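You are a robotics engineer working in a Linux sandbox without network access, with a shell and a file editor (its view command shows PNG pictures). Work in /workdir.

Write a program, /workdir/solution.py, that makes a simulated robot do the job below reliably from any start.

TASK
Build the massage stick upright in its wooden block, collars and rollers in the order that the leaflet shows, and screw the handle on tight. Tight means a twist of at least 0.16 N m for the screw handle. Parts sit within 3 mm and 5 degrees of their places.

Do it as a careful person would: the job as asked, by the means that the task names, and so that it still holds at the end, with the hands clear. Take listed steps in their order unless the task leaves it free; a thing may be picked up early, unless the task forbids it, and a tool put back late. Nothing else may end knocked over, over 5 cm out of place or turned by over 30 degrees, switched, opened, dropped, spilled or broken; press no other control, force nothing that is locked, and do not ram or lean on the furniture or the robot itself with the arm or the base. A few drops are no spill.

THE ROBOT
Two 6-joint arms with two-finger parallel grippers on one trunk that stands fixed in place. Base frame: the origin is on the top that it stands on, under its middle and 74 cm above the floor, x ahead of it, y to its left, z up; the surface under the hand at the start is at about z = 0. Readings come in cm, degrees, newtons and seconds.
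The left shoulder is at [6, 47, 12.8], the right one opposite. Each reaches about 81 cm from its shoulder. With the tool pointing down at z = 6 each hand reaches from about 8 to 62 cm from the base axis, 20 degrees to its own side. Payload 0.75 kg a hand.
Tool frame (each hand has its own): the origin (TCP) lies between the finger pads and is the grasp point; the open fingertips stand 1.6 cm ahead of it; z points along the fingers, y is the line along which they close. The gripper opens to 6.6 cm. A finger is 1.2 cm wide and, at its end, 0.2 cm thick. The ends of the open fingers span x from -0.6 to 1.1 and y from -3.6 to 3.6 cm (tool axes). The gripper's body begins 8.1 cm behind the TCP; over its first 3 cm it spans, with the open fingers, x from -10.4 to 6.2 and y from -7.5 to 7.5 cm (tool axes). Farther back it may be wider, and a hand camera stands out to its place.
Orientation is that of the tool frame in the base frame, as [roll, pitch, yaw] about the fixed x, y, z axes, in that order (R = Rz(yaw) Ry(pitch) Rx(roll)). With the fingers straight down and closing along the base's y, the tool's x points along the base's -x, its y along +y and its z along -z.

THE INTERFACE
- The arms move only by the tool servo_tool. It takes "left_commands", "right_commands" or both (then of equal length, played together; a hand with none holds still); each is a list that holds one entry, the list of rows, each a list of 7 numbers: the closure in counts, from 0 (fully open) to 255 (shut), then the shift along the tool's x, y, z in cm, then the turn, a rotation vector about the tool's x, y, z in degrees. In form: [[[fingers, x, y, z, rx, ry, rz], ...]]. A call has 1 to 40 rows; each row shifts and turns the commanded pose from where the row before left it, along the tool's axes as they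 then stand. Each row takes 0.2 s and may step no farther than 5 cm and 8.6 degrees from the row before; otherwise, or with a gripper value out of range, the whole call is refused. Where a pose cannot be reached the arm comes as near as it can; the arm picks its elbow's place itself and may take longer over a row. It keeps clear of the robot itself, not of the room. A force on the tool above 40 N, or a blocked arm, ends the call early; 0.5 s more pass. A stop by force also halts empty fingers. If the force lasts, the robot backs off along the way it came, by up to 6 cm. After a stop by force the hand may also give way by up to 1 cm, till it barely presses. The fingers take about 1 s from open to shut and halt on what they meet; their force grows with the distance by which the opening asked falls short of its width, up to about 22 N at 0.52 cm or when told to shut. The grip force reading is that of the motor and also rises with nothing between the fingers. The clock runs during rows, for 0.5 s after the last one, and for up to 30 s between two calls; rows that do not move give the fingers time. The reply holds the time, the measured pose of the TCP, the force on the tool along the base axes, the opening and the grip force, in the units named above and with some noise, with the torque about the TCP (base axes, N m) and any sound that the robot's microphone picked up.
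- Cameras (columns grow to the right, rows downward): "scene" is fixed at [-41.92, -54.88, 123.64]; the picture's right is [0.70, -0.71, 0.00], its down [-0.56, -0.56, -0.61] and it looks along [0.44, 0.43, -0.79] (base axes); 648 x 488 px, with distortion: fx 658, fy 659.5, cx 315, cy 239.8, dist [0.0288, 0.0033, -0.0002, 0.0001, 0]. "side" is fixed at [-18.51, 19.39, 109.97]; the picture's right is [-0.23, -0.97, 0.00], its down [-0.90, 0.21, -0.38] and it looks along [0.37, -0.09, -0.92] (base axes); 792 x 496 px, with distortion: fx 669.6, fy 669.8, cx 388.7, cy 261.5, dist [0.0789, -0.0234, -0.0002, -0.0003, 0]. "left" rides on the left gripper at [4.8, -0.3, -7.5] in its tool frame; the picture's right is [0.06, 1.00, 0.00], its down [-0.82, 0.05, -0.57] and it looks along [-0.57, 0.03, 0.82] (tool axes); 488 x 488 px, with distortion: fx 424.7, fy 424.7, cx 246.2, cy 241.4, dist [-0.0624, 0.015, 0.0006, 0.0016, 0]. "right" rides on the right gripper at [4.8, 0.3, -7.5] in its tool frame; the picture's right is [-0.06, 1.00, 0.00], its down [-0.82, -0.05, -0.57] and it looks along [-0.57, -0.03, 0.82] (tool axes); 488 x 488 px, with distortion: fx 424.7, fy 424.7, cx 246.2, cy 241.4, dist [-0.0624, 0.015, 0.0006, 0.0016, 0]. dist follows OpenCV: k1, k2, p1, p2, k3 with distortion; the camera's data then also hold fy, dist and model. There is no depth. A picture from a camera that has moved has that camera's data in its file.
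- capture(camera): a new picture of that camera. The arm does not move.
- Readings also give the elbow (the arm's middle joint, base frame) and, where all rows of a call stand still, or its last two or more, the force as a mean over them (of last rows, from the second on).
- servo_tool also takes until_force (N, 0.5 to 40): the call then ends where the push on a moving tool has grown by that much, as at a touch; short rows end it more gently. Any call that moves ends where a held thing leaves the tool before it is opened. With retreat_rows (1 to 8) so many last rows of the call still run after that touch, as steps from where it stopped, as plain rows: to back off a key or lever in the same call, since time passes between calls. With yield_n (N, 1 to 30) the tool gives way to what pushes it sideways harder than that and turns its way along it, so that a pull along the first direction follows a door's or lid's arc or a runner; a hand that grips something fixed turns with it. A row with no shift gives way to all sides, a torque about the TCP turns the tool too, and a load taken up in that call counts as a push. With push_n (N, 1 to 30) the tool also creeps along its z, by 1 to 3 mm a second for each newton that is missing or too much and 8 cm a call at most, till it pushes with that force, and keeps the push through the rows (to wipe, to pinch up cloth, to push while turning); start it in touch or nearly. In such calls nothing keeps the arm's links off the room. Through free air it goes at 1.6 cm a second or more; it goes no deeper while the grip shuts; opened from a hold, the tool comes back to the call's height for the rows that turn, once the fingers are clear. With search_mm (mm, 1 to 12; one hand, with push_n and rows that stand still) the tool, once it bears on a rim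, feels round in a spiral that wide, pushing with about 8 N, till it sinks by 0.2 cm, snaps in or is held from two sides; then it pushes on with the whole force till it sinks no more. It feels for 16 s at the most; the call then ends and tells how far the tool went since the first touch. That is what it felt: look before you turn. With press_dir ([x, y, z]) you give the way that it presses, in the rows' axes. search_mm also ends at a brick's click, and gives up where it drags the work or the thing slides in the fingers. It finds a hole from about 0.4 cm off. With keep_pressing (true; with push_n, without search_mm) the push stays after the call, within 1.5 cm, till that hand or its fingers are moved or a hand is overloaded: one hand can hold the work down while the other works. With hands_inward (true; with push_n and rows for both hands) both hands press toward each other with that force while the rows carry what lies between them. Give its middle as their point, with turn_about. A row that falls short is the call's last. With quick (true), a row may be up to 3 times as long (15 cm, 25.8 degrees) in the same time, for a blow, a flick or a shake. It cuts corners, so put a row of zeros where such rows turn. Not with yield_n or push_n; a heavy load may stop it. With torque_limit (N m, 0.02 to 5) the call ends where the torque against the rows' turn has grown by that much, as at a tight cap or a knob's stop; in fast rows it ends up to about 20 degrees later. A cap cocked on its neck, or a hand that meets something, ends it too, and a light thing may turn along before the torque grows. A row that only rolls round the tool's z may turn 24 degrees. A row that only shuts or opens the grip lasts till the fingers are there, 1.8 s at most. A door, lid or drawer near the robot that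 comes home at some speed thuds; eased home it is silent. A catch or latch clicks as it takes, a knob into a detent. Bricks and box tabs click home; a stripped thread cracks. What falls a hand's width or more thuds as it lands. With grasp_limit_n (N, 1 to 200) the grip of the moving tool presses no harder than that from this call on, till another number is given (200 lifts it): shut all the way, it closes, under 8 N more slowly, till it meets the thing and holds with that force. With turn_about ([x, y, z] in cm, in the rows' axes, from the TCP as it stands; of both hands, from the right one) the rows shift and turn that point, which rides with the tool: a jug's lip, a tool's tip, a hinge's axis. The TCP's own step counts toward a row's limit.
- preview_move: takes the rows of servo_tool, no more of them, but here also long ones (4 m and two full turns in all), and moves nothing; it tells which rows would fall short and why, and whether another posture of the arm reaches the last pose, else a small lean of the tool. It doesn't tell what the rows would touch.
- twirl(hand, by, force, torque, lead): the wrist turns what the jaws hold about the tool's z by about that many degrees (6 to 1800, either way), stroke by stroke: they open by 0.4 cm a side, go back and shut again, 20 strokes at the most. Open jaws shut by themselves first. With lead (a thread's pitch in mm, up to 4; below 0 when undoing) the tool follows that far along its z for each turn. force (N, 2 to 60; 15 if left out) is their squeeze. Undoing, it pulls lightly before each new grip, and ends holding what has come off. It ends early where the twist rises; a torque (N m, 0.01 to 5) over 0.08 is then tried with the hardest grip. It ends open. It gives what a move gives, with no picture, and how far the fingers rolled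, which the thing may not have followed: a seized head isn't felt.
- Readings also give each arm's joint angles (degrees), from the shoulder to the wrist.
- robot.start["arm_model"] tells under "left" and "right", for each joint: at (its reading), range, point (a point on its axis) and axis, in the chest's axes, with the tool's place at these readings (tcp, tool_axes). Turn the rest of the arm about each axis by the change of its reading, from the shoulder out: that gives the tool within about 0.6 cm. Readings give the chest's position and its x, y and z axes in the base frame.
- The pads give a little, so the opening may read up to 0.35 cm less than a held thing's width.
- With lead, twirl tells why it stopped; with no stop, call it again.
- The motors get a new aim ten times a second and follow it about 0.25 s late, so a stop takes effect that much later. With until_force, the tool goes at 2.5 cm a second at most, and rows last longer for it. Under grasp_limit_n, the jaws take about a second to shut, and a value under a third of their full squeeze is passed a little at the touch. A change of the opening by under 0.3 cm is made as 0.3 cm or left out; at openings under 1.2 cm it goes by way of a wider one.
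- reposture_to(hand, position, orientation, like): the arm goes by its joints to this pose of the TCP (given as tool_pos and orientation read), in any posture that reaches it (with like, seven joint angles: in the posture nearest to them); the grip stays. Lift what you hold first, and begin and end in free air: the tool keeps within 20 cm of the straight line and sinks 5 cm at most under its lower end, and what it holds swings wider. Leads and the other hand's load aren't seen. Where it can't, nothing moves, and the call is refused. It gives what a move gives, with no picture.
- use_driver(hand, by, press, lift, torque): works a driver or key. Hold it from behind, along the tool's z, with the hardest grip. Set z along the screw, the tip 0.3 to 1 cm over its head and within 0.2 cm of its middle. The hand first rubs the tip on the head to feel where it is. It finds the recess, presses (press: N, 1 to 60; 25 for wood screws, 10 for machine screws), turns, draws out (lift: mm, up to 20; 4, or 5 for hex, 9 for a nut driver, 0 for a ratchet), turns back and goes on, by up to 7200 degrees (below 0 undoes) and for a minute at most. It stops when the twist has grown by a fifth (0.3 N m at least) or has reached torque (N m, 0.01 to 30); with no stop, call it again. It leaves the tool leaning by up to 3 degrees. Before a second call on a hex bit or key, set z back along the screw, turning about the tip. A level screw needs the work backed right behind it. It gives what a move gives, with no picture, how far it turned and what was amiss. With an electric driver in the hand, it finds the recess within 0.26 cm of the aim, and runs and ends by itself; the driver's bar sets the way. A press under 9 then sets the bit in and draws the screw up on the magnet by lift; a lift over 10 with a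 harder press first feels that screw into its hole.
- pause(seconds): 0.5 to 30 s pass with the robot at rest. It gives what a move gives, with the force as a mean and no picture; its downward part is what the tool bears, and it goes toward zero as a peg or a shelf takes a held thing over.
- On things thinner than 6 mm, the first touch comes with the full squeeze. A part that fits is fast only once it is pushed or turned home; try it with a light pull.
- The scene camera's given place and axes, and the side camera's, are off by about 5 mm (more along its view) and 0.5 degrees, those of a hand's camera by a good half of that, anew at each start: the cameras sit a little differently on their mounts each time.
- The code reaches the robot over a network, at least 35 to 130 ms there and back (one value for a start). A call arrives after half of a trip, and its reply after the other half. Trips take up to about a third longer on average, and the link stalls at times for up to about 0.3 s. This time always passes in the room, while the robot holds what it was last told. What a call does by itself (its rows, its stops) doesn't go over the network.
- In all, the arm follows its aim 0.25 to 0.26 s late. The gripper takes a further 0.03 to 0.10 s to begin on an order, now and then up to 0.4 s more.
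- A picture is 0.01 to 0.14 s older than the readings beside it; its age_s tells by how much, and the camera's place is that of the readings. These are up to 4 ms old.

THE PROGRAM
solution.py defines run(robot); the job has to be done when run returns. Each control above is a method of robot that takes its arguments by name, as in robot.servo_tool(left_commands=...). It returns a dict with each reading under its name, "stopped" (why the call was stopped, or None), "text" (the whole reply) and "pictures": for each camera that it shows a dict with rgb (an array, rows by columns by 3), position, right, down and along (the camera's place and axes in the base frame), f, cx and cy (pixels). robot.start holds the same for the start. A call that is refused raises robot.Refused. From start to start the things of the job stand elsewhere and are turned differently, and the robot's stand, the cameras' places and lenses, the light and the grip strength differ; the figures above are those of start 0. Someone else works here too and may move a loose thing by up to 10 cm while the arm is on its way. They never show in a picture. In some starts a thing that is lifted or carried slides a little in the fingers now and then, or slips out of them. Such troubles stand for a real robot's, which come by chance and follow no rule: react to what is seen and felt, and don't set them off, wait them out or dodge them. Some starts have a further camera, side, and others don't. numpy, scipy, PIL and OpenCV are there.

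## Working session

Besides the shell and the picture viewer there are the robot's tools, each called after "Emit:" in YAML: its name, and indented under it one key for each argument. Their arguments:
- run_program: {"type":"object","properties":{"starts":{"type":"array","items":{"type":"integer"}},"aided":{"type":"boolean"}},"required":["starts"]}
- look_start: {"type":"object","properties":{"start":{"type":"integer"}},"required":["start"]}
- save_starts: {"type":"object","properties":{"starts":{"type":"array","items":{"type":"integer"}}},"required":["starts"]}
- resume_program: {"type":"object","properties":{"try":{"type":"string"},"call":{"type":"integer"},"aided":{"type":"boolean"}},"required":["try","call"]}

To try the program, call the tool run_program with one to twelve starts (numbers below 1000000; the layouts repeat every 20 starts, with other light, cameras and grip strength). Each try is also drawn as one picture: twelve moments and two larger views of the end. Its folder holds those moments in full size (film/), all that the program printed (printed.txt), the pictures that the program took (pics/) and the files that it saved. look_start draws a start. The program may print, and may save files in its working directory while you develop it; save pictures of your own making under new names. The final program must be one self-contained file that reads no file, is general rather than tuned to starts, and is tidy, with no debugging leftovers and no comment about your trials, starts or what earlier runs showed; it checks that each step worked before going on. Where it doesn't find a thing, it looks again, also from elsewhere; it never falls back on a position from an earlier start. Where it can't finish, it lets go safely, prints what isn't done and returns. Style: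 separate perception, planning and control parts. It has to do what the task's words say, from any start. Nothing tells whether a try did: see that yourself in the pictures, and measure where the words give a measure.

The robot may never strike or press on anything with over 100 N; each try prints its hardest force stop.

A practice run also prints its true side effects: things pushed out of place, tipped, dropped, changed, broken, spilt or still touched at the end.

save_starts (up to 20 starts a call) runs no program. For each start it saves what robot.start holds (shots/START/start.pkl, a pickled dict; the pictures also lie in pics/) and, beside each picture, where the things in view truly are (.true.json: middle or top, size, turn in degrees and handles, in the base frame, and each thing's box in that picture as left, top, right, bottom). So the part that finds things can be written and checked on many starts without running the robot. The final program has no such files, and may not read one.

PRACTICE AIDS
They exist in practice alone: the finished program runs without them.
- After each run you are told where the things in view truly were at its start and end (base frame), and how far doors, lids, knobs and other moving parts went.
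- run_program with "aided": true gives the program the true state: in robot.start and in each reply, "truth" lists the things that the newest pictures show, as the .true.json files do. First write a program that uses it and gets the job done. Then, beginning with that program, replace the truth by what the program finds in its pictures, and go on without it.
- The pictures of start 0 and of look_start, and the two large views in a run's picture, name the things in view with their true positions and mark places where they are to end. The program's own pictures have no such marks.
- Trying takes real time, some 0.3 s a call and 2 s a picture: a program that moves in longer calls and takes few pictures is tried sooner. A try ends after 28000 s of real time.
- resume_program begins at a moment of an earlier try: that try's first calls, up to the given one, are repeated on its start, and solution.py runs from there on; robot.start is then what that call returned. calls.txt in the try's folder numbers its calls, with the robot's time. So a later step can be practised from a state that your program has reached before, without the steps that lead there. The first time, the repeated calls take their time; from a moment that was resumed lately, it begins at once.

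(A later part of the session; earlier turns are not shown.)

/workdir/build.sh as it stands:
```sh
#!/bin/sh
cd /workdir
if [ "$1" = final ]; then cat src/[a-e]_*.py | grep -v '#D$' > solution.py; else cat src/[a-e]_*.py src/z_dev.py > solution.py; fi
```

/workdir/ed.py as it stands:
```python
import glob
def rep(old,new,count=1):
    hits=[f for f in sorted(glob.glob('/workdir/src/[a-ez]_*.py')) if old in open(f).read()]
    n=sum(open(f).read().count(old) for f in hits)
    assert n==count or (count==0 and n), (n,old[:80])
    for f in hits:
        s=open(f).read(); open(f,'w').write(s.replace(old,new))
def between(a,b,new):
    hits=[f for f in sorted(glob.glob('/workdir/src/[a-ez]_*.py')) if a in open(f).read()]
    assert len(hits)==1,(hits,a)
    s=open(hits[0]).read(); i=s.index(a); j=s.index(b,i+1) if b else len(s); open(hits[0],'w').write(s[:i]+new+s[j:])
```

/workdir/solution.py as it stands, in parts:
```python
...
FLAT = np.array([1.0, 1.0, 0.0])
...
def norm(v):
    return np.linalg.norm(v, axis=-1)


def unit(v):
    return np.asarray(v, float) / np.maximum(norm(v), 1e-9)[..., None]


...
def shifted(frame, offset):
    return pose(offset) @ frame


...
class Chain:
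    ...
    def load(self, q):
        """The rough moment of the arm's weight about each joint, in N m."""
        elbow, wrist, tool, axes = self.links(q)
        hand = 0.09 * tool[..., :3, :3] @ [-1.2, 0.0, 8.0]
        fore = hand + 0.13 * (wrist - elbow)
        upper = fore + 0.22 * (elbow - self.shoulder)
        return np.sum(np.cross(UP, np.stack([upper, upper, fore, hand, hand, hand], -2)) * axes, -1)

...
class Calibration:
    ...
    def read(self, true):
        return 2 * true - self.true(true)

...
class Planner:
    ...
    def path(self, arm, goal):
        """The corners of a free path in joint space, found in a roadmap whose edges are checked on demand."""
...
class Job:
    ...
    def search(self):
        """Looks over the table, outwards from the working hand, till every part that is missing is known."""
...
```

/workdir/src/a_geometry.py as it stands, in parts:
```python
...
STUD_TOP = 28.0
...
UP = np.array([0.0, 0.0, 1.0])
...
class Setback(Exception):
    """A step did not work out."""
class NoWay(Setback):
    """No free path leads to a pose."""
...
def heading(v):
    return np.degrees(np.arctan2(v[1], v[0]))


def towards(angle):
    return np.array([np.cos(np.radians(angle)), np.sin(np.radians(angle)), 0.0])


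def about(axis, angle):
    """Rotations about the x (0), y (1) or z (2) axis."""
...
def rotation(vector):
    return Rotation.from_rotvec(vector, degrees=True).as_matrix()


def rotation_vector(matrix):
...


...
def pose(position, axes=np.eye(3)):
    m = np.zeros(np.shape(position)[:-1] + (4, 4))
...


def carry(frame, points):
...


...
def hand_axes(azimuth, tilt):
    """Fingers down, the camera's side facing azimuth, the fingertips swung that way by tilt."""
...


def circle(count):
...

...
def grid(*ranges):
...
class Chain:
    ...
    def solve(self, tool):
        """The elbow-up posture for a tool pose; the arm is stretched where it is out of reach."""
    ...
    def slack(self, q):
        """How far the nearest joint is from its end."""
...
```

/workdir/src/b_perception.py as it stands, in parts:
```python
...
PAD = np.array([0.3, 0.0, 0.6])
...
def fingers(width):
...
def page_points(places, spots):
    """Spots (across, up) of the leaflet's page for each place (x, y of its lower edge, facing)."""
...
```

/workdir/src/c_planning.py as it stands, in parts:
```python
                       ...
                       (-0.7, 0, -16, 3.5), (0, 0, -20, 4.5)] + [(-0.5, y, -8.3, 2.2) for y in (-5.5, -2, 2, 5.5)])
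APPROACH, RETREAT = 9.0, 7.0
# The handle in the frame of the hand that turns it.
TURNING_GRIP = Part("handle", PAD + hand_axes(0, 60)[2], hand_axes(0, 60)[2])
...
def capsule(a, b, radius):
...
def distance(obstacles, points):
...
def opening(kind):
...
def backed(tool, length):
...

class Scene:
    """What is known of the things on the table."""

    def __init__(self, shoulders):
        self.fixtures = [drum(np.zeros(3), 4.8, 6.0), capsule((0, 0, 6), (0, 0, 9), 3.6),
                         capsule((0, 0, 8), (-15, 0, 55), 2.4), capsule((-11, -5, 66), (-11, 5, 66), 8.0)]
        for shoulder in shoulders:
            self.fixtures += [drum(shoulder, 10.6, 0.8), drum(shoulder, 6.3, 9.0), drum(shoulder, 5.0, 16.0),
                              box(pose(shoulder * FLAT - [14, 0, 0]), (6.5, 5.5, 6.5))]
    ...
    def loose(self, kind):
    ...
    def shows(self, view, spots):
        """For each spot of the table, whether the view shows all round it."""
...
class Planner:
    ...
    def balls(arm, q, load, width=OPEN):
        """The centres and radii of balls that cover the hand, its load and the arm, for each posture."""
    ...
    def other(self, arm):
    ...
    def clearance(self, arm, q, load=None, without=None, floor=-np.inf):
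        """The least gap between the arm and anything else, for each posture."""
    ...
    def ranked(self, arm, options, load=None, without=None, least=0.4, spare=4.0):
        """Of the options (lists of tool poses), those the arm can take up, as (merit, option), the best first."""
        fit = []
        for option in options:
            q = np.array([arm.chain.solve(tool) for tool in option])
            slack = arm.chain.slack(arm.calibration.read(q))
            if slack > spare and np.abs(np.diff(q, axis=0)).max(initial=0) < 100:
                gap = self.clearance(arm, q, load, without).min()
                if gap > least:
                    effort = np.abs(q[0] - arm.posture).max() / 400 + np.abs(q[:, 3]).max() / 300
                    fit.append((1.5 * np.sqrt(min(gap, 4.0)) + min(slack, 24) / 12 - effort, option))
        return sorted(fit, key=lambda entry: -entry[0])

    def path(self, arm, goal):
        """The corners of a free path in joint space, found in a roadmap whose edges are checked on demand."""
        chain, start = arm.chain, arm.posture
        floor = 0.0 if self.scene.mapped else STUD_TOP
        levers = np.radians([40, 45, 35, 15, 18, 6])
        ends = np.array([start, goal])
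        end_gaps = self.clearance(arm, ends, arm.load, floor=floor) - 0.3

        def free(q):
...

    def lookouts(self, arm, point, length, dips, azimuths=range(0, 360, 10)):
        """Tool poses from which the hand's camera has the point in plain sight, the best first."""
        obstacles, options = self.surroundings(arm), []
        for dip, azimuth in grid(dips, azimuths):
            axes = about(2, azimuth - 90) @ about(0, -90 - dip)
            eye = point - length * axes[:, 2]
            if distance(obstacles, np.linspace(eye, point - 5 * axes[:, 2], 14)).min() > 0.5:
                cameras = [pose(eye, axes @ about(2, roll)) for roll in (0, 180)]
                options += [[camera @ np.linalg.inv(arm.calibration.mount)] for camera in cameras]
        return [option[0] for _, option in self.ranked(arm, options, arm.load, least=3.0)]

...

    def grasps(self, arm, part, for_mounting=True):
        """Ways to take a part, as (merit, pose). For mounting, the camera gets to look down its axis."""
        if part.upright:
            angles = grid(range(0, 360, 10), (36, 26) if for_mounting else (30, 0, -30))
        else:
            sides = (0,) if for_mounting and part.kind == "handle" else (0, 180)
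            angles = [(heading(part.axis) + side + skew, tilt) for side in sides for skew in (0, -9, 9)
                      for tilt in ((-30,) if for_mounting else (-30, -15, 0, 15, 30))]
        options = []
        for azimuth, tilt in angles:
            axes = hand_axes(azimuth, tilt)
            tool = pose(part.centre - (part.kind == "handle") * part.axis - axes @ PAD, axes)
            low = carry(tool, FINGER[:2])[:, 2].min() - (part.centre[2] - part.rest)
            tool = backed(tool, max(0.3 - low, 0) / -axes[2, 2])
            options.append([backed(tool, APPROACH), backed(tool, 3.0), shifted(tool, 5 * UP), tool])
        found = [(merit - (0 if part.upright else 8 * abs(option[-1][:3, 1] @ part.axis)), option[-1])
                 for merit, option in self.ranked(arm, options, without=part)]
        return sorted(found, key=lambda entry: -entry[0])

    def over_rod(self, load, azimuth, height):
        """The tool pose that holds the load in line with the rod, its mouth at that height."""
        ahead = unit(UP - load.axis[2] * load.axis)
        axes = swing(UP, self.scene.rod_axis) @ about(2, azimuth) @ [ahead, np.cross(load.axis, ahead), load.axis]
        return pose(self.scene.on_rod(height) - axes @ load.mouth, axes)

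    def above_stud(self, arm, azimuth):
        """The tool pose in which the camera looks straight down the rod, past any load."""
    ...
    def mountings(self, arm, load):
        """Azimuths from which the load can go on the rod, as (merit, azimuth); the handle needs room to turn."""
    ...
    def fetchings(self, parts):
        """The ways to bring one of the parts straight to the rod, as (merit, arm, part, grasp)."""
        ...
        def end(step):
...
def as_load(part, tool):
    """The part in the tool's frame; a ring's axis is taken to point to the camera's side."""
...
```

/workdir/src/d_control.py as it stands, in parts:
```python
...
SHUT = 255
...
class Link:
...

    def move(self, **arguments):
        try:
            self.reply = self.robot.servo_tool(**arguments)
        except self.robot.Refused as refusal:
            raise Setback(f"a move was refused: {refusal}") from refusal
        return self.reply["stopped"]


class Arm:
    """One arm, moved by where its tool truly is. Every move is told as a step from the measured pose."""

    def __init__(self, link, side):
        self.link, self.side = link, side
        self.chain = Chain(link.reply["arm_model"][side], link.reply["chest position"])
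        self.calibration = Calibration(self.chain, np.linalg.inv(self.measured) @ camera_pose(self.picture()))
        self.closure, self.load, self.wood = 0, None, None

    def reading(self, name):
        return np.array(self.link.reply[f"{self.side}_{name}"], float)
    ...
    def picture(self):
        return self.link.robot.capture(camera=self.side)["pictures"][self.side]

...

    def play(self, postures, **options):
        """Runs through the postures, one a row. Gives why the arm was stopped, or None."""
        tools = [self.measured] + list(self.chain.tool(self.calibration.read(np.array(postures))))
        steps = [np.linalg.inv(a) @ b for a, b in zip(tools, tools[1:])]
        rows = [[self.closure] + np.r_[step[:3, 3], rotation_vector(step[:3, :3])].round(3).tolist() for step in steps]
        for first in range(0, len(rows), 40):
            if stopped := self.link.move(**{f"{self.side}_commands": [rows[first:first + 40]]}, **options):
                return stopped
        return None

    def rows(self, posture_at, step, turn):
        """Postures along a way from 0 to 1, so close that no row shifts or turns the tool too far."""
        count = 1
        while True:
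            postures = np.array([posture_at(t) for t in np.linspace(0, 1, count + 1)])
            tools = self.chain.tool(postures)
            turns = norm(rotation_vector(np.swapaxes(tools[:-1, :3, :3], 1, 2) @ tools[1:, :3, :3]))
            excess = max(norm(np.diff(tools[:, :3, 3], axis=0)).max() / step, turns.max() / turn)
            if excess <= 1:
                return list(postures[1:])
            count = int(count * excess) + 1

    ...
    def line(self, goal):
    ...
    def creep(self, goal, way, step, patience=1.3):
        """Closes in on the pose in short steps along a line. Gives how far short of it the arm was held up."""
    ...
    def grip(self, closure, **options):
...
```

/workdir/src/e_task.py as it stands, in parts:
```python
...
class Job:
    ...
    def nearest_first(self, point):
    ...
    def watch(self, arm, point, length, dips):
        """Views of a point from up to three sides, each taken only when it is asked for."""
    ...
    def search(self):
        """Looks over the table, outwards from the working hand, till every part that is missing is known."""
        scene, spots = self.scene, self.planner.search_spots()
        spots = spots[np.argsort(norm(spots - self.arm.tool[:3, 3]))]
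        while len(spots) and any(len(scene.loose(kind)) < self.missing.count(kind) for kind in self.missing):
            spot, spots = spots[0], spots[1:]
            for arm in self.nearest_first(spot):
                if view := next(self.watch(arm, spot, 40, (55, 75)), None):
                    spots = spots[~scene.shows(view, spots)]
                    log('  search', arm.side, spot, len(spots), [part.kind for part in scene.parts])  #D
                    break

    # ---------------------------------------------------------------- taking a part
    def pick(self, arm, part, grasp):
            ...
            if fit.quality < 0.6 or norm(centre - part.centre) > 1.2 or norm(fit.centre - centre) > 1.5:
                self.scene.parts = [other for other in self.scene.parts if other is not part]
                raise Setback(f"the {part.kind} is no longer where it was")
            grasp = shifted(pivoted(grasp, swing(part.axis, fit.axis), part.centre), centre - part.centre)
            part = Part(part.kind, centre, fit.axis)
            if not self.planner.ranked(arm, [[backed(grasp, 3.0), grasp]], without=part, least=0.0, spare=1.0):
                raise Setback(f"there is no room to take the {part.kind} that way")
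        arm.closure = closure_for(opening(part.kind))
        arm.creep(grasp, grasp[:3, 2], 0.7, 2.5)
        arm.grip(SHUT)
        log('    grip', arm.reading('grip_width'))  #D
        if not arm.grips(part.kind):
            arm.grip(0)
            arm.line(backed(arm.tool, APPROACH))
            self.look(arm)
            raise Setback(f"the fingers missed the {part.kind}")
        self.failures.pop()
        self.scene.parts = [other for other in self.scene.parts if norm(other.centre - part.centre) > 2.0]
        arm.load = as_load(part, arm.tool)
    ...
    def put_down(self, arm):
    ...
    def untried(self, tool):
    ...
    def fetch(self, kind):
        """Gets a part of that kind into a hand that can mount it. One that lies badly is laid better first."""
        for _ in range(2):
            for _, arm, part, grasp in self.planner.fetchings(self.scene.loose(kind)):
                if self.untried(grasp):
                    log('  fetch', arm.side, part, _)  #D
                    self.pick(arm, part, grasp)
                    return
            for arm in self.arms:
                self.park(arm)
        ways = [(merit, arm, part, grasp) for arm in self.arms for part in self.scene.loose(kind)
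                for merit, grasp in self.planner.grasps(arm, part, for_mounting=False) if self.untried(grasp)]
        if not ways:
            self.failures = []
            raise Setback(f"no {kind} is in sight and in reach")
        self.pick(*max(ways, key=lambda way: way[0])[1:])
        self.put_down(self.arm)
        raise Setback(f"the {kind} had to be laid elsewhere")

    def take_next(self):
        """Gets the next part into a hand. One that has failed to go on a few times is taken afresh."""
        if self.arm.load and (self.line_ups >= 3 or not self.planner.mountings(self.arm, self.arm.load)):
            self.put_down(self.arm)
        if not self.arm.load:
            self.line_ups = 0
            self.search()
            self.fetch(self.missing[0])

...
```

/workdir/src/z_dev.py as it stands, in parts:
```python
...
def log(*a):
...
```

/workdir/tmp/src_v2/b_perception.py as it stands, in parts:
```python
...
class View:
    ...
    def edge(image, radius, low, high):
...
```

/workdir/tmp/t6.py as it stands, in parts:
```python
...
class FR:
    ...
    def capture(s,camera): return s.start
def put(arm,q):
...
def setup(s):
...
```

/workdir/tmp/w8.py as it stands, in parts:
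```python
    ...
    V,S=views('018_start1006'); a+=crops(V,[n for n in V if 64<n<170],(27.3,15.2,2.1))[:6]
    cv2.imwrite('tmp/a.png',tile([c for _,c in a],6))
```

```bash
cd /workdir && ./build.sh && cat > tmp/g1.py <<'EOF'
import sys,re,pickle,collections; sys.path.insert(0,'.')
exec(open('solution.py').read())
D=pickle.load(open('runs/020_start0/guard.pkl','rb'))
print(collections.Counter(re.sub(r'[\d.]+ (cm|deg)','X',d[3]) for d in D).most_common(12))
R=[]
for name,a,b,t in D:
    if re.search(r'row [1-4]',t): continue
    m=re.findall(r'row 5: the arm would meet the robot.s body; short by ([\d.]+) cm',t)
    w=unit(a[:3,3]-b[:3,3])
    if m: R.append((name,shifted(b,float(m[0])*w),1,w))
    elif 'every' in t: R.append((name,b,0,w))
pickle.dump(R,open('tmp/guard.pkl','wb'))
for name,c in (('base',np.array([6,-47,0])),('trunk',np.zeros(3))):
    print(name,sum(r[0]==name and r[2] for r in R),sum(r[0]==name and not r[2] for r in R))
    for r in [r for r in R if r[0]==name and r[2]][:25]:
        T=r[1]; print(round(norm((T[:3,3]-c)*FLAT),1),round(T[2,3],1),'inward',-r[3]@T[:3,:3],'up',T[2,:3])
EOF
python tmp/g1.py
```

```text
[("right hand would fall short: row 5 (row 5: the arm would meet the robot's body; short by X and Xrees; no clear posture reaches the last pose from here)", 701), ('every row is in reach', 14), ("right hand would fall short: row 4, 5 (row 4: the arm would meet the robot's body; short by X and Xrees; no clear posture reaches the last pose from here)", 6), ('right hand would fall short: row 3, 5 (row 3: joint 5 at its end (1 is at the shoulder); short by X and Xrees; no clear posture reaches the last pose from here)', 6), ("right hand would fall short: row 5 (row 5: the arm would meet the robot's body; short by X and Xrees; no clear posture reaches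 the last pose from here; it does with the tool turned by [-16.0, 26.0, 0.0] degrees about the base axes)", 2), ('right hand would fall short: row 3, 5 (row 3: the arm is stretched; short by X and Xrees; no clear posture reaches the last pose from here)', 2), ("right hand would fall short: row 5 (row 5: the arm would meet the robot's body; short by X and Xrees; no clear posture reaches the last pose from here; it does with the tool turned by [8.0, -10.0, -7.0] degrees about the base axes)", 1), ("right hand would fall short: row 5 (row 5: the arm would meet the robot's body; short by X and Xrees; no clear posture reaches the last pose from here; it does with the tool turned by [3.0, 26.0, -14.0] degrees about the base axes)", 1), ("right hand would fall short: row 5 (row 5: the arm would meet the robot's body; short by X and Xrees; no clear posture reaches the last pose from here; it does with the tool turned by [8.0, 11.0, 6.0] degrees about the base axes)", 1), ("right hand would fall short: row 5 (row 5: the arm would meet the robot's body; short by X and Xrees; no clear posture reaches the last pose from here; it does with the tool turned by [-15.0, 26.0, 0.0] degrees about the base axes)", 1), ("right hand would fall short: row 5 (row 5: the arm would meet the robot's body; short by X and Xrees; no clear posture reaches the last pose from here; it does with the tool turned by [-28.0, 10.0, 5.0] degrees about the base axes)", 1), ("right hand would fall short: row 5 (row 5: the arm would meet the robot's body; short by X and Xrees; no clear posture reaches the last pose from here; it does with the tool turned by [-16.0, -20.0, 15.0] degrees about the base axes)", 1)]
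base 436 9
13.4 2.0 inward [0.97 0.22 0.06] up [ 0.06  0.   -1.  ]
15.5 8.5 inward [-0.06  1.   -0.02] up [ 0.32  0.   -0.95]
14.2 9.8 inward [ 0.37 -0.89 -0.28] up [-0.61  0.   -0.79]
12.9 9.8 inward [-0.3  -0.92 -0.25] up [ 0.64  0.   -0.77]
14.6 2.2 inward [-0.33 -0.85  0.41] up [-0.47 -0.23 -0.85]
15.7 2.2 inward [-0.    0.98  0.18] up [ 0.56  0.15 -0.81]
15.7 2.2 inward [-0.59 -0.8   0.09] up [-0.15  0.   -0.99]
16.8 2.7 inward [-0.42  0.9   0.1 ] up [ 0.38  0.27 -0.89]
13.7 2.2 inward [-0.96 -0.25  0.15] up [-0.07 -0.31 -0.95]
12.2 2.2 inward [-0.74 -0.42  0.52] up [-0.54 -0.08 -0.84]
14.2 2.2 inward [-0.66  0.63  0.41] up [-0.17  0.4  -0.9 ]
17.3 2.2 inward [-0.39  0.92  0.07] up [-0.    0.08 -1.  ]
19.9 2.2 inward [-0.52 -0.83 -0.19] up [ 0.35  0.   -0.94]
13.9 2.2 inward [0.77 0.6  0.23] up [ 0.29  0.   -0.96]
11.1 13.5 inward [ 0.37  0.88 -0.3 ] up [-0.63  0.   -0.78]
25.0 2.2 inward [-0.76  0.45 -0.46] up [ 0.52  0.   -0.86]
19.4 2.2 inward [ 0.46  0.87 -0.19] up [-0.32 -0.04 -0.95]
14.3 2.2 inward [0.12 0.86 0.49] up [ 0.14  0.47 -0.87]
15.8 2.8 inward [ 0.11 -0.99  0.07] up [ 0.56  0.   -0.83]
15.7 2.2 inward [ 0.3  -0.9   0.31] up [ 0.6  -0.07 -0.79]
11.6 2.2 inward [-0.77  0.35  0.54] up [-0.49  0.22 -0.84]
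14.6 9.5 inward [ 0.31 -0.95 -0.09] up [-0.29  0.   -0.96]
15.6 3.7 inward [-0.92 -0.39 -0.07] up [ 0.07  0.   -1.  ]
18.0 2.2 inward [ 0.61 -0.75 -0.26] up [-0.55 -0.16 -0.82]
20.7 2.2 inward [-0.4   0.89 -0.22] up [ 0.49  0.   -0.87]
trunk 285 5
11.1 2.2 inward [-0.47 -0.88 -0.07] up [ 0.42 -0.16 -0.89]
8.3 7.3 inward [ 0.84  0.52 -0.16] up [-0.19  0.   -0.98]
10.8 2.2 inward [ 0.69 -0.7  -0.17] up [ 0.07  0.3  -0.95]
9.7 2.2 inward [ 0.43 -0.88  0.22] up [ 0.63  0.11 -0.77]
5.9 2.2 inward [0.86 0.2  0.48] up [ 0.49  0.   -0.87]
9.8 3.8 inward [0.07 1.   0.06] up [ 0.34  0.03 -0.94]
7.8 7.0 inward [-0.29  0.95  0.11] up [-0.51 -0.05 -0.86]
8.8 11.7 inward [-0.75  0.56 -0.34] up [ 0.48  0.11 -0.87]
19.0 2.2 inward [-0.89  0.12 -0.43] up [ 0.44  0.   -0.9 ]
9.4 2.2 inward [-0.61 -0.78  0.14] up [-0.23  0.   -0.97]
19.2 2.7 inward [-0.87  0.04 -0.49] up [ 0.49  0.15 -0.86]
10.7 2.2 inward [-0.11  0.99  0.03] up [-0.26  0.   -0.96]
14.5 11.1 inward [-0.98  0.21 -0.04] up [-0.04 -0.36 -0.93]
10.0 2.2 inward [ 0.75 -0.66 -0.12] up [-0.16  0.   -0.99]
10.7 2.2 inward [ 0.4  -0.92  0.04] up [ 0.09  0.   -1.  ]
10.8 2.2 inward [ 0.01  1.   -0.05] up [ 0.18 -0.05 -0.98]
7.7 2.2 inward [-0.72  0.58  0.39] up [-0.48  0.   -0.88]
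5.9 2.2 inward [ 0.88 -0.04  0.47] up [ 0.47  0.   -0.88]
10.3 2.2 inward [-0.42 -0.91 -0.02] up [-0.14  0.08 -0.99]
12.4 2.2 inward [ 0.52 -0.8  -0.28] up [-0.47  0.   -0.88]
10.0 2.2 inward [-0.77 -0.55 -0.32] up [ 0.38  0.   -0.93]
7.5 2.2 inward [-0.77 -0.52  0.38] up [-0.44  0.   -0.9 ]
8.0 2.2 inward [-0.62 -0.73  0.3 ] up [-0.43  0.   -0.9 ]
11.5 2.2 inward [-0.99  0.11  0.04] up [-0.04  0.   -1.  ]
14.4 2.2 inward [-1.   -0.04 -0.06] up [ 0.06  0.   -1.  ]
```

```bash
cd /workdir && cat > tmp/g2.py <<'EOF'
import sys,re,pickle,collections; sys.path.insert(0,'.'); sys.path.insert(0,'tmp')
from t6 import *
R=[r for r in pickle.load(open('tmp/guard.pkl','rb')) if r[2]]
j=setup(0); a=j.arms[1]
T=np.array([r[1] for r in R]); base=np.array([r[0]=='base' for r in R])
q=np.array([a.chain.solve(t) for t in T]); c,r=j.planner.balls(a,q,None,5.0)
g=(distance(j.scene.fixtures,c)-r)[:,:-3]
for m in (base,~base): print(np.percentile(g[m].min(1),[0,5,25,50,75,95,100]),collections.Counter(g[m].argmin(1)))
# fit with symmetric capsule + balls vs vertical capsules
def model(x):
    B=x[:16].reshape(4,4); B=np.vstack([B*[1,s,1,1] for s in (-1,-.5,0,.5,1)])
    P=B[:,:3]@np.swapaxes(T[:,:3,:3],1,2)+T[:,None,:3,3]
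    ob=[capsule([6,-47,0],[6,-47,x[17]],x[16]),capsule([6,-47,0],[6,-47,x[19]],x[18]),capsule([0,0,0],[0,0,x[21]],x[20]),capsule((0,0,8),(-15,0,55),x[22])]
    return (distance(ob,P)-B[:,3]).min(1)
best=None
rnd=np.random.default_rng(0)
for k in range(12):
    x0=np.r_[-8.9,0,-11.6,3, 4.9,0,-8,1.6, -.5,5.5,-8.3,2.2, 0,3.3,0,1, 8,5,5,12,4.8,3,2.4]+rnd.normal(size=23)*(k>0)
    s=least_squares(lambda x:np.r_[model(x)/.3,.05*(x-x0)],x0,loss='soft_l1')
    if best is None or s.cost<best.cost: best=s
print(best.x[:16].reshape(4,4),best.x[16:]); e=model(best.x)
for m in (base,~base): print(np.percentile(e[m],[0,5,25,50,75,95,100]))
EOF
python tmp/g2.py
```

```text
[-2.42 -0.61  1.6   2.84  3.96  4.85  5.65] Counter({14: 82, 10: 72, 0: 63, 6: 62, 9: 49, 2: 28, 5: 17, 15: 15, 11: 13, 17: 10, 16: 9, 12: 9, 13: 7})
[-2.49 -1.44 -0.55  0.04  0.69  1.35  1.8 ] Counter({0: 51, 9: 38, 13: 33, 10: 31, 6: 28, 14: 24, 17: 20, 2: 19, 5: 18, 16: 7, 12: 6, 11: 4, 15: 2, 4: 1, 1: 1, 8: 1, 23: 1})
[[ -9.34   1.2  -13.47   1.3 ]
 [  2.86   0.   -10.67   2.8 ]
 [  0.05   3.97  -7.06   3.07]
 [  0.15   3.84  -1.45   0.72]] [12.2   2.92  4.75 13.89  6.35  2.32  2.93]
[-2.   -1.11 -0.42 -0.03  0.48  1.    2.41]
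[-1.15 -0.78 -0.27 -0.01  0.29  0.8   3.61]
```

```bash
cd /workdir && cat > tmp/g3.py <<'EOF'
import sys,re,pickle,collections; sys.path.insert(0,'.'); sys.path.insert(0,'tmp')
from t6 import *
R=[r for r in pickle.load(open('tmp/guard.pkl','rb')) if r[2]]
j=setup(0); a=j.arms[1]
T=np.array([r[1] for r in R]); base=np.array([r[0]=='base' for r in R])
q=np.array([a.chain.solve(t) for t in T]); c,r=j.planner.balls(a,q,None,5.0)
rnd=np.random.default_rng(0)
def fit(model,x00,n=10,sd=1):
  best=None
  for k in range(n):
    x0=np.array(x00)+rnd.normal(size=len(x00))*(k>0)*sd
    s=least_squares(lambda x:np.r_[model(x)/.3,.03*(x-x0)],x0,loss='soft_l1')
    if best is None or s.cost<best.cost: best=s
  print(best.x,np.percentile(model(best.x),[0,5,25,50,75,95,100])); return best.x
for sel in (list(range(10)),list(range(18)),list(range(10))+[12,13,16,17],list(range(10))+[11,12,13,15,16,17]):
    fit(lambda x:(capsule([6+x[0],-47,x[1]],[6+x[2],-47,x[3]],x[4])(c[base][:,sel])-r[sel]).min(1),[0,3,-10,3,12],sd=2)
def model(x):
    B=x[:20].reshape(5,4); B=np.vstack([B*[1,s,1,1] for s in (-1,-.5,0,.5,1)])
    P=B[:,:3]@np.swapaxes(T[:,:3,:3],1,2)+T[:,None,:3,3]; y=x[20:]
    ob=[capsule([6+y[0],-47,y[1]],[6+y[2],-47,y[3]],y[4]),capsule([6,-47,0],[6,-47,y[6]],y[5]),capsule([0,0,0],[0,0,y[8]],y[7]),capsule((0,0,8),(-15,0,55),y[9])]
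    return (distance(ob,P)-B[:,3]).min(1)
fit(model,np.r_[-8.9,0,-11.6,3, 4.9,0,-8,1.6, -.5,5.5,-8.3,2.2, 0,3.3,0,1, 0,3.3,-4,2, 0,3,-10,3,12,5,12,4.8,3,2.4],8)
EOF
python tmp/g3.py
```

```text
[ 0.77  5.34 -1.39  7.25 11.  ] [-4.79 -3.67 -0.74  0.02  0.82  2.7   6.04]
[ 0.71  1.94 -1.47  2.78 11.89] [-2.79 -1.92 -0.67  0.03  0.57  1.08  1.98]
[ 0.6   1.77 -1.23  2.63 12.21] [-2.91 -1.85 -0.56 -0.01  0.5   1.13  2.72]
[ 0.68  1.73 -1.31  2.56 12.06] [-2.78 -1.72 -0.59  0.01  0.52  1.09  2.03]
[ -9.08   0.88 -13.39   1.7    6.85   1.62  -8.62  -1.4   -0.23   5.1   -8.35   2.47   0.22   3.84  -0.88   0.49   0.1    3.86  -5.13   2.46   0.65   2.97  -1.78   4.13  11.65   3.27  17.76   6.25
   2.33   2.82] [-2.27 -0.95 -0.35  0.01  0.36  0.76  4.66]
```

```bash
cd /workdir && cp -r src tmp/src_v3 && cat > tmp/e1.py <<'EOF'
import sys; sys.path.insert(0,'.')
from ed import *
rep('''            spot, spots = spots[0], spots[1:]
            for arm in self.nearest_first(spot):
                if view := next(self.watch(arm, spot, 40, (55, 75)), None):
                    spots = spots[~scene.shows(view, spots)]
                    log('  search', arm.side, spot, len(spots), [part.kind for part in scene.parts])  #D
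                    break
''','''            views = (view for arm in self.nearest_first(spots[0]) for view in self.watch(arm, spots[0], 40, (55, 75)))
            view = next(views, None)
            log('  search', spots[0], len(spots), [part.kind for part in scene.parts])  #D
            spots = spots[1:][~scene.shows(view, spots)[1:]] if view else spots[1:]
''')
between('''    def grasps(self, arm, part''','''    def over_rod(''','''    def trespass(self, arm, tool):
        """How far the hand comes into the balls round the arms' bases that the robot keeps clear of."""
        centres, radii = self.balls(arm, arm.chain.solve(tool)[None], None, 5.0)
        gaps = [norm(centres - other.chain.shoulder * FLAT - 2.3 * UP) - radii for other in self.arms]
        return max(GUARD_RADIUS - np.min(gaps), 0)

    def grasps(self, arm, part, for_mounting=True):
        """Ways to take a part, as (merit, pose). For mounting, the camera gets to look down its axis."""
        if part.upright:
            angles = grid(range(0, 360, 10), (36, 26) if for_mounting else (30, 0, -30), [0])
        else:
            sides = (0,) if for_mounting and part.kind == "handle" else (0, 180)
            angles = grid([heading(part.axis) + side + skew for side in sides for skew in (0, -9, 9)],
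                          [-30] if for_mounting else range(-30, 31, 15), range(-24, 25, 12))
        tips, options = np.vstack([finger[:2] for finger in fingers(opening(part.kind))]), []
        for azimuth, tilt, lean in angles:
            axes = rotation(lean * towards(azimuth)) @ hand_axes(azimuth, tilt)
            tool = pose(part.centre - (part.kind == "handle") * part.axis - axes @ PAD, axes)
            low = carry(tool, tips)[:, 2].min() - (part.centre[2] - part.rest)
            tool = backed(tool, max(0.3 - low, 0) / -axes[2, 2])
            options.append([backed(tool, APPROACH), backed(tool, 3.0), shifted(tool, 5 * UP), tool])
        found = []
        for merit, (*_, tool) in self.ranked(arm, options, without=part):
            askew = 8 * abs(tool[:3, 1] @ part.axis) + 3 * abs(tool[2, 1])
            found.append((merit - askew - 0.6 * self.trespass(arm, tool) ** 2, tool))
        return sorted(found, key=lambda entry: -entry[0])

''')
rep('''APPROACH, RETREAT = 9.0, 7.0
''','''APPROACH, RETREAT, CARRYING_HEIGHT = 9.0, 7.0, 8.5
GUARD_RADIUS = 14.5
''')
rep('''        arm.creep(grasp, grasp[:3, 2], 0.7, 2.5)
        arm.grip(SHUT)
''','''        if arm.creep(grasp, grasp[:3, 2], 0.7, 2.5) < 0.6:
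            arm.grip(SHUT)
''')
EOF
python tmp/e1.py && ./build.sh && cat >> tmp/g3.py <<'EOF'
EOF
cat > tmp/g4.py <<'EOF'
import sys,re,pickle,collections; sys.path.insert(0,'.'); sys.path.insert(0,'tmp')
from t6 import *
R=[r for r in pickle.load(open('tmp/guard.pkl','rb')) if r[2] and r[0]=='base']
j=setup(0); a=j.arms[1]
t=np.array([j.planner.trespass(a,r[1]) for r in R]); z=np.array([r[1][2,3] for r in R])
print(np.percentile(t[z<3],[0,5,25,50,75,95,100]))
for s in range(20):
    j=setup(s)
    for a in j.arms: put(a,np.array([-30 * np.sign(a.chain.shoulder[1]), -22, 85, 0, 100, 0.0]))
    j.scene.mapped=True; out=[]
    for p in j.scene.parts:
        F=j.planner.fetchings([p])
        if not F: out.append(p.kind+' NONE'); continue
        m,a,_,g=F[0]
        if j.planner.trespass(a,g)>0 or abs(g[2,1])>.1 or m<4.5: out.append(f'{p.kind} {p.centre} m{m:.1f} t{j.planner.trespass(a,g):.1f} lean{np.degrees(np.arcsin(g[2,1])):.0f} skew{np.degrees(g[:3,1]@p.axis):.0f}')
    print(s,out)
EOF
python tmp/g4.py
```

```text
[0.74 1.21 1.79 2.32 2.95 4.02 5.21]
0 ['handle [ 13.9 -35.9   1.7] m-2.5 t3.5 lean-24 skew-0']
1 ['handle [ 17.4 -12.7   1.7] m6.3 t0.0 lean-12 skew-0']
2 ['smooth [ 12.5 -35.8   1.2] m3.5 t2.1 lean0 skew0']
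3 ['ribbed [10.3 32.7  1.2] m7.0 t0.3 lean0 skew0']
4 ['ribbed [21.4 41.9  1.2] m6.8 t0.3 lean0 skew0']
5 ['handle [ 11.2 -33.3   1.7] m-2.1 t3.2 lean12 skew-0']
6 ['ribbed [12.7 31.1  1.2] m6.3 t0.3 lean0 skew0']
7 ['smooth [  3.6 -32.7   1.2] m6.1 t0.6 lean0 skew0']
8 ['collar [15.8 33.2  0.5] m6.7 t0.2 lean0 skew0']
9 ['handle [ 24.3 -29.    1.7] m5.7 t0.0 lean12 skew0']
10 []
11 ['knobbly [17.8 37.   1.2] m7.1 t0.0 lean0 skew0', 'smooth [  6.7 -30.3   1.2] m6.2 t0.2 lean0 skew0', 'handle [12.4 -8.7  1.7] m5.1 t0.0 lean12 skew-0']
12 []
13 []
14 []
15 ['ribbed [ 5.2 34.2  1.2] m2.6 t2.4 lean0 skew0', 'ribbed [  0.9 -34.6   1.2] m4.5 t1.7 lean0 skew0', 'handle [ 17.9 -24.    1.7] m6.2 t0.0 lean-12 skew0']
16 ['ribbed [18.4 44.1  1.2] m2.5 t2.4 lean0 skew0']
17 ['handle [ 29.2 -21.    1.7] m3.8 t0.0 lean12 skew0']
18 ['collar [ 0.2 34.6  0.5] m5.3 t1.3 lean0 skew0']
19 ['collar [-3.2 35.8  0.5] m6.8 t0.3 lean0 skew0']
```

```bash
cd /workdir && cat > tmp/e2.py <<'EOF'
import sys; sys.path.insert(0,'.')
from ed import *
between('''    def trespass(''','''    def grasps(''','')
rep('''GUARD_RADIUS = 14.5
''','')
between('''        found = []
        for merit, (*_, tool) in''','''        return sorted(found, key=lambda entry: -entry[0])

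    def over_rod''','''        found = [(merit - 8 * abs(tool[:3, 1] @ part.axis) - 4 * abs(tool[2, 1]), tool)
                 for merit, (*_, tool) in self.ranked(arm, options, without=part)]
''')
between('''    def move(self, **arguments):''','''

class Arm:''','''    def ask(self, control, **arguments):
        try:
            return getattr(self.robot, control)(**arguments)
        except self.robot.Refused as refusal:
            raise Setback(f"a call was refused: {refusal}") from refusal

    def move(self, **arguments):
        self.reply = self.ask("servo_tool", **arguments)
        return self.reply["stopped"]
''')
rep('self.link.robot.capture(camera=self.side)','self.link.ask("capture", camera=self.side)')
between('''    def play(self''','''    def rows(self''','''    def commands(self, postures):
        tools = [self.measured] + list(self.chain.tool(self.calibration.read(np.array(postures))))
        steps = [np.linalg.inv(a) @ b for a, b in zip(tools, tools[1:])]
        return [[self.closure] + np.r_[step[:3, 3], rotation_vector(step[:3, :3])].round(3).tolist() for step in steps]

    def play(self, postures, **options):
        """Runs through the postures, one a row. Gives why the arm was stopped, or None."""
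        rows = self.commands(postures)
        for first in range(0, len(rows), 40):
            if stopped := self.link.move(**{f"{self.side}_commands": [rows[first:first + 40]]}, **options):
                return stopped
        return None

    def admits(self, tool):
        """Whether the robot, which keeps well clear of its own body, lets the hand come down to that pose."""
        inner = shifted(tool, 0.4 * unit((self.chain.shoulder - tool[:3, 3]) * FLAT))
        way = [*np.linspace(self.posture, self.chain.solve(backed(tool, APPROACH)), 4)[1:], self.chain.solve(inner)]
        text = self.link.ask("preview_move", **{f"{self.side}_commands": [self.commands(way)]})["text"]
        log('    admits', tool[:3, 3], tool[2, :3], text[:200].replace('short by', 'off'))  #D
        return not ("body" in text and "no clear posture" in text)

''')
rep('''                if self.untried(grasp):
''','''                if self.untried(grasp) and arm.admits(grasp):
''')
between('''        ways = [(merit, arm, part, grasp) for arm in self.arms''','''    def take_next''','''        ways = [(merit, arm, part, grasp) for arm in self.arms for part in self.scene.loose(kind)
                for merit, grasp in self.planner.grasps(arm, part, for_mounting=False)]
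        for _, arm, part, grasp in best_first(ways):
            if self.untried(grasp) and arm.admits(grasp):
                self.pick(arm, part, grasp)
                self.put_down(arm)
                raise Setback(f"the {kind} had to be laid elsewhere")
        self.failures = []
        raise Setback(f"no {kind} is in sight and in reach")

''')
rep('''sorted(found, key=lambda entry: -entry[0])''','best_first(found)',0)
rep('''sorted(fit, key=lambda entry: -entry[0])''','best_first(fit)',0)
rep('''class Scene:''','''def best_first(entries):
    return sorted(entries, key=lambda entry: -entry[0])


class Scene:''')
rep('''        found = [(merit - 8 * abs(tool[:3, 1] @ part.axis) - 4 * abs(tool[2, 1]), tool)
                 for merit, (*_, tool) in self.ranked(arm, options, without=part)]
        return best_first(found)
''','''        return best_first((merit - 8 * abs(tool[:3, 1] @ part.axis) - 4 * abs(tool[2, 1]), tool)
                          for merit, (*_, tool) in self.ranked(arm, options, without=part))
''')
between('''    def path(self''','''    def lookouts''','''    def waypoints(self, arm, start, goal):
        """Postures by which a path may go; with a load also ones that keep it level, low or as high as an end."""
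        chain = arm.chain
        ends = chain.tool(np.array([start, goal]))
        between = start + self.random.random((200, 1)) * (goal - start)
        between += self.random.normal(size=between.shape) * [22, 22, 25, 15, 18, 25]
        tools = [shifted(end, rise * UP) for end in ends for rise in (4, 9, 16, 26)]
        low, high = sorted(ends, key=lambda end: end[2, 3])
        for tool in chain.tool(between[:150]) if arm.load else ():
            axes = about(2, heading(tool[:3, 1]) - heading(low[:3, 1])) @ low[:3, :3]
            tools += [pose(tool[:3, 3] * FLAT + height * UP, axes) for height in (CARRYING_HEIGHT, high[2, 3])]
        return np.vstack([between] + [np.r_[q[0], -25, 100, q[3:]] for q in (start, goal)] + list(map(chain.solve, tools)))

    def path(self, arm, goal):
        """The corners of a free path in joint space. A load is kept low and away from the table's near edge."""
        chain, ends = arm.chain, np.array([arm.posture, goal])
        floor = 0.0 if self.scene.mapped else STUD_TOP
        levers = np.radians([40, 45, 35, 15, 18, 6])
        end_gaps = self.clearance(arm, ends, arm.load, floor=floor) - 0.3

        def free(q):
            wanted = np.minimum(3.0, (end_gaps + 0.15 * norm((q[:, None] - ends) * levers)).min(1))
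            ahead = chain.tool(q)[:, 0, 3]
            return (self.clearance(arm, q, arm.load, floor=floor) > wanted) & (ahead < 52) & (ahead > -14)

        nodes = self.waypoints(arm, *ends)
        nodes = np.vstack([ends, nodes[free(nodes) & [chain.slack(q) > 8 for q in nodes]]])
        length = norm((nodes[:, None] - nodes) * levers) + 3.0
        x, _, z = chain.tool(nodes)[:, :3, 3].T
        hazard = 1 + bool(arm.load) * (0.3 * np.maximum(z - CARRYING_HEIGHT, 0) + 0.3) * (1 + 0.15 * np.maximum(16 - x, 0))
        cost = length * (hazard[:, None] + hazard)
        return nodes[cheapest_route(cost, lambda a, b: free(np.linspace(nodes[a], nodes[b], int(length[a, b] / 1.5))).all())]

''')
rep('''class Scene:''','''def cheapest_route(cost, passable):
    """The nodes from node 0 to node 1 of a graph whose edges are checked only when a route takes them."""
    while True:
        before = dijkstra(cost, indices=0, return_predecessors=True)[1]
        if before[1] < 0:
            raise NoWay("there is no free way for the arm")
        route = [1]
        while route[0]:
            route.insert(0, before[route[0]])
        blocked = [(a, b) for a, b in zip(route, route[1:]) if not passable(a, b)]
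        if not blocked:
            return route
        for a, b in blocked:
            cost[a, b] = cost[b, a] = 0


class Scene:''')
EOF
python tmp/e2.py && ./build.sh && cat > tmp/g5.py <<'EOF'
import sys,re,pickle,collections; sys.path.insert(0,'.'); sys.path.insert(0,'tmp')
from t6 import *
im=np.full((4*330,4*400,3),255,np.uint8)
for n,s in enumerate(map(int,sys.argv[1:])):
    j=setup(s); j.scene.mapped=True; out=[]; ox,oy=n%4*400,n//4*660
    P=lambda p:(int(ox+200-4*p[1]),int(oy+250-4*p[0]))
    cv2.circle(im,P(j.scene.stud),8,(0,0,0),1); cv2.circle(im,P([0,0]),20,(0,0,0),1); cv2.line(im,P([-9,-49]),P([-9,49]),(0,0,0))
    e=page_points(j.scene.leaflet,[(-21,0),(21,0)]); cv2.line(im,P(e[0]),P(e[1]),(0,0,0))
    for k,p in enumerate(list(j.scene.parts)):
        for a in j.arms: put(a,np.array([-30 * np.sign(a.chain.shoulder[1]), -22, 85, 0, 100, 0.0])); a.load=None
        m,a,_,g=j.planner.fetchings([p])[0]
        j.scene.parts.remove(p); a.load=as_load(p,g); put(a,a.chain.solve(shifted(g,6*UP)))
        t0=time.time(); c=j.planner.path(a,a.chain.solve(j.planner.above_stud(a,j.planner.mountings(a,a.load)[0][1])))
        Q=np.array([c[0]]+[q for x, y in zip(c, c[1:]) for q in a.rows(lambda t: x + t * (y - x), 3.0, 7.5)]); T=a.chain.tool(Q)[:,:3,3]
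        out.append(f'{len(c)}/{len(Q)}/{time.time()-t0:.1f}')
        col=tuple(int(v) for v in np.random.default_rng(k).integers(0,200,3))
        cv2.polylines(im,[np.int32([P(t) for t in T])],False,col); cv2.polylines(im,[np.int32([(ox+10+8*i,oy+600-6*t[2]) for i,t in enumerate(T)])],False,col)
        for t in T: cv2.circle(im,P(t),int(t[2]/10),col,-1)
        if p.kind!='handle': j.scene.stack.append(p.kind)
    cv2.line(im,(ox,oy+600),(ox+390,oy+600),(0,0,0)); print(s,out)
cv2.imwrite('tmp/a.png',im)
EOF
python tmp/g5.py 0 1 2 3 5 6 15 16
```

```text
0 ['4/21/0.4', '4/27/0.5', '3/17/0.5', '5/40/0.5', '3/21/0.5', '4/18/0.3', '4/35/0.3', '5/29/0.9', '4/37/0.5']
1 ['5/25/0.9', '5/32/0.4', '4/32/0.4', '4/24/0.6', '3/16/0.3', '4/30/0.4', '4/37/0.4', '4/30/0.4', '4/39/0.4']
2 ['4/22/0.3', '4/28/0.4', '3/34/0.4', '4/22/1.0', '4/32/0.3', '3/25/0.5', '4/29/0.4', '4/19/0.3', '4/33/0.4']
3 ['3/21/0.4', '3/15/0.3', '5/26/0.7', '4/28/0.3', '3/16/0.4', '5/29/0.4', '4/27/0.3', '4/32/0.5', '4/36/0.4']
5 ['3/18/0.4', '4/18/0.5', '4/27/0.3', '5/26/2.0', '4/21/0.2', '4/19/0.6', '4/28/0.2', '4/25/0.8', '5/54/0.3']
6 ['5/29/0.4', '4/21/0.5', '5/31/0.5', '4/29/0.3', '4/31/0.3', '5/28/0.4', '5/30/0.3', '4/25/2.1', '4/52/0.4']
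15 ['3/26/0.5', '4/25/0.4', '4/29/0.5', '4/40/0.5', '5/40/0.4', '4/23/0.4', '4/29/0.4', '3/19/0.2', '4/28/0.4']
16 ['5/34/0.7', '4/19/0.4', '4/29/0.5', '5/36/0.5', '4/19/0.6', '5/28/0.3', '5/37/0.4', '3/24/0.6', '4/30/0.6']
```

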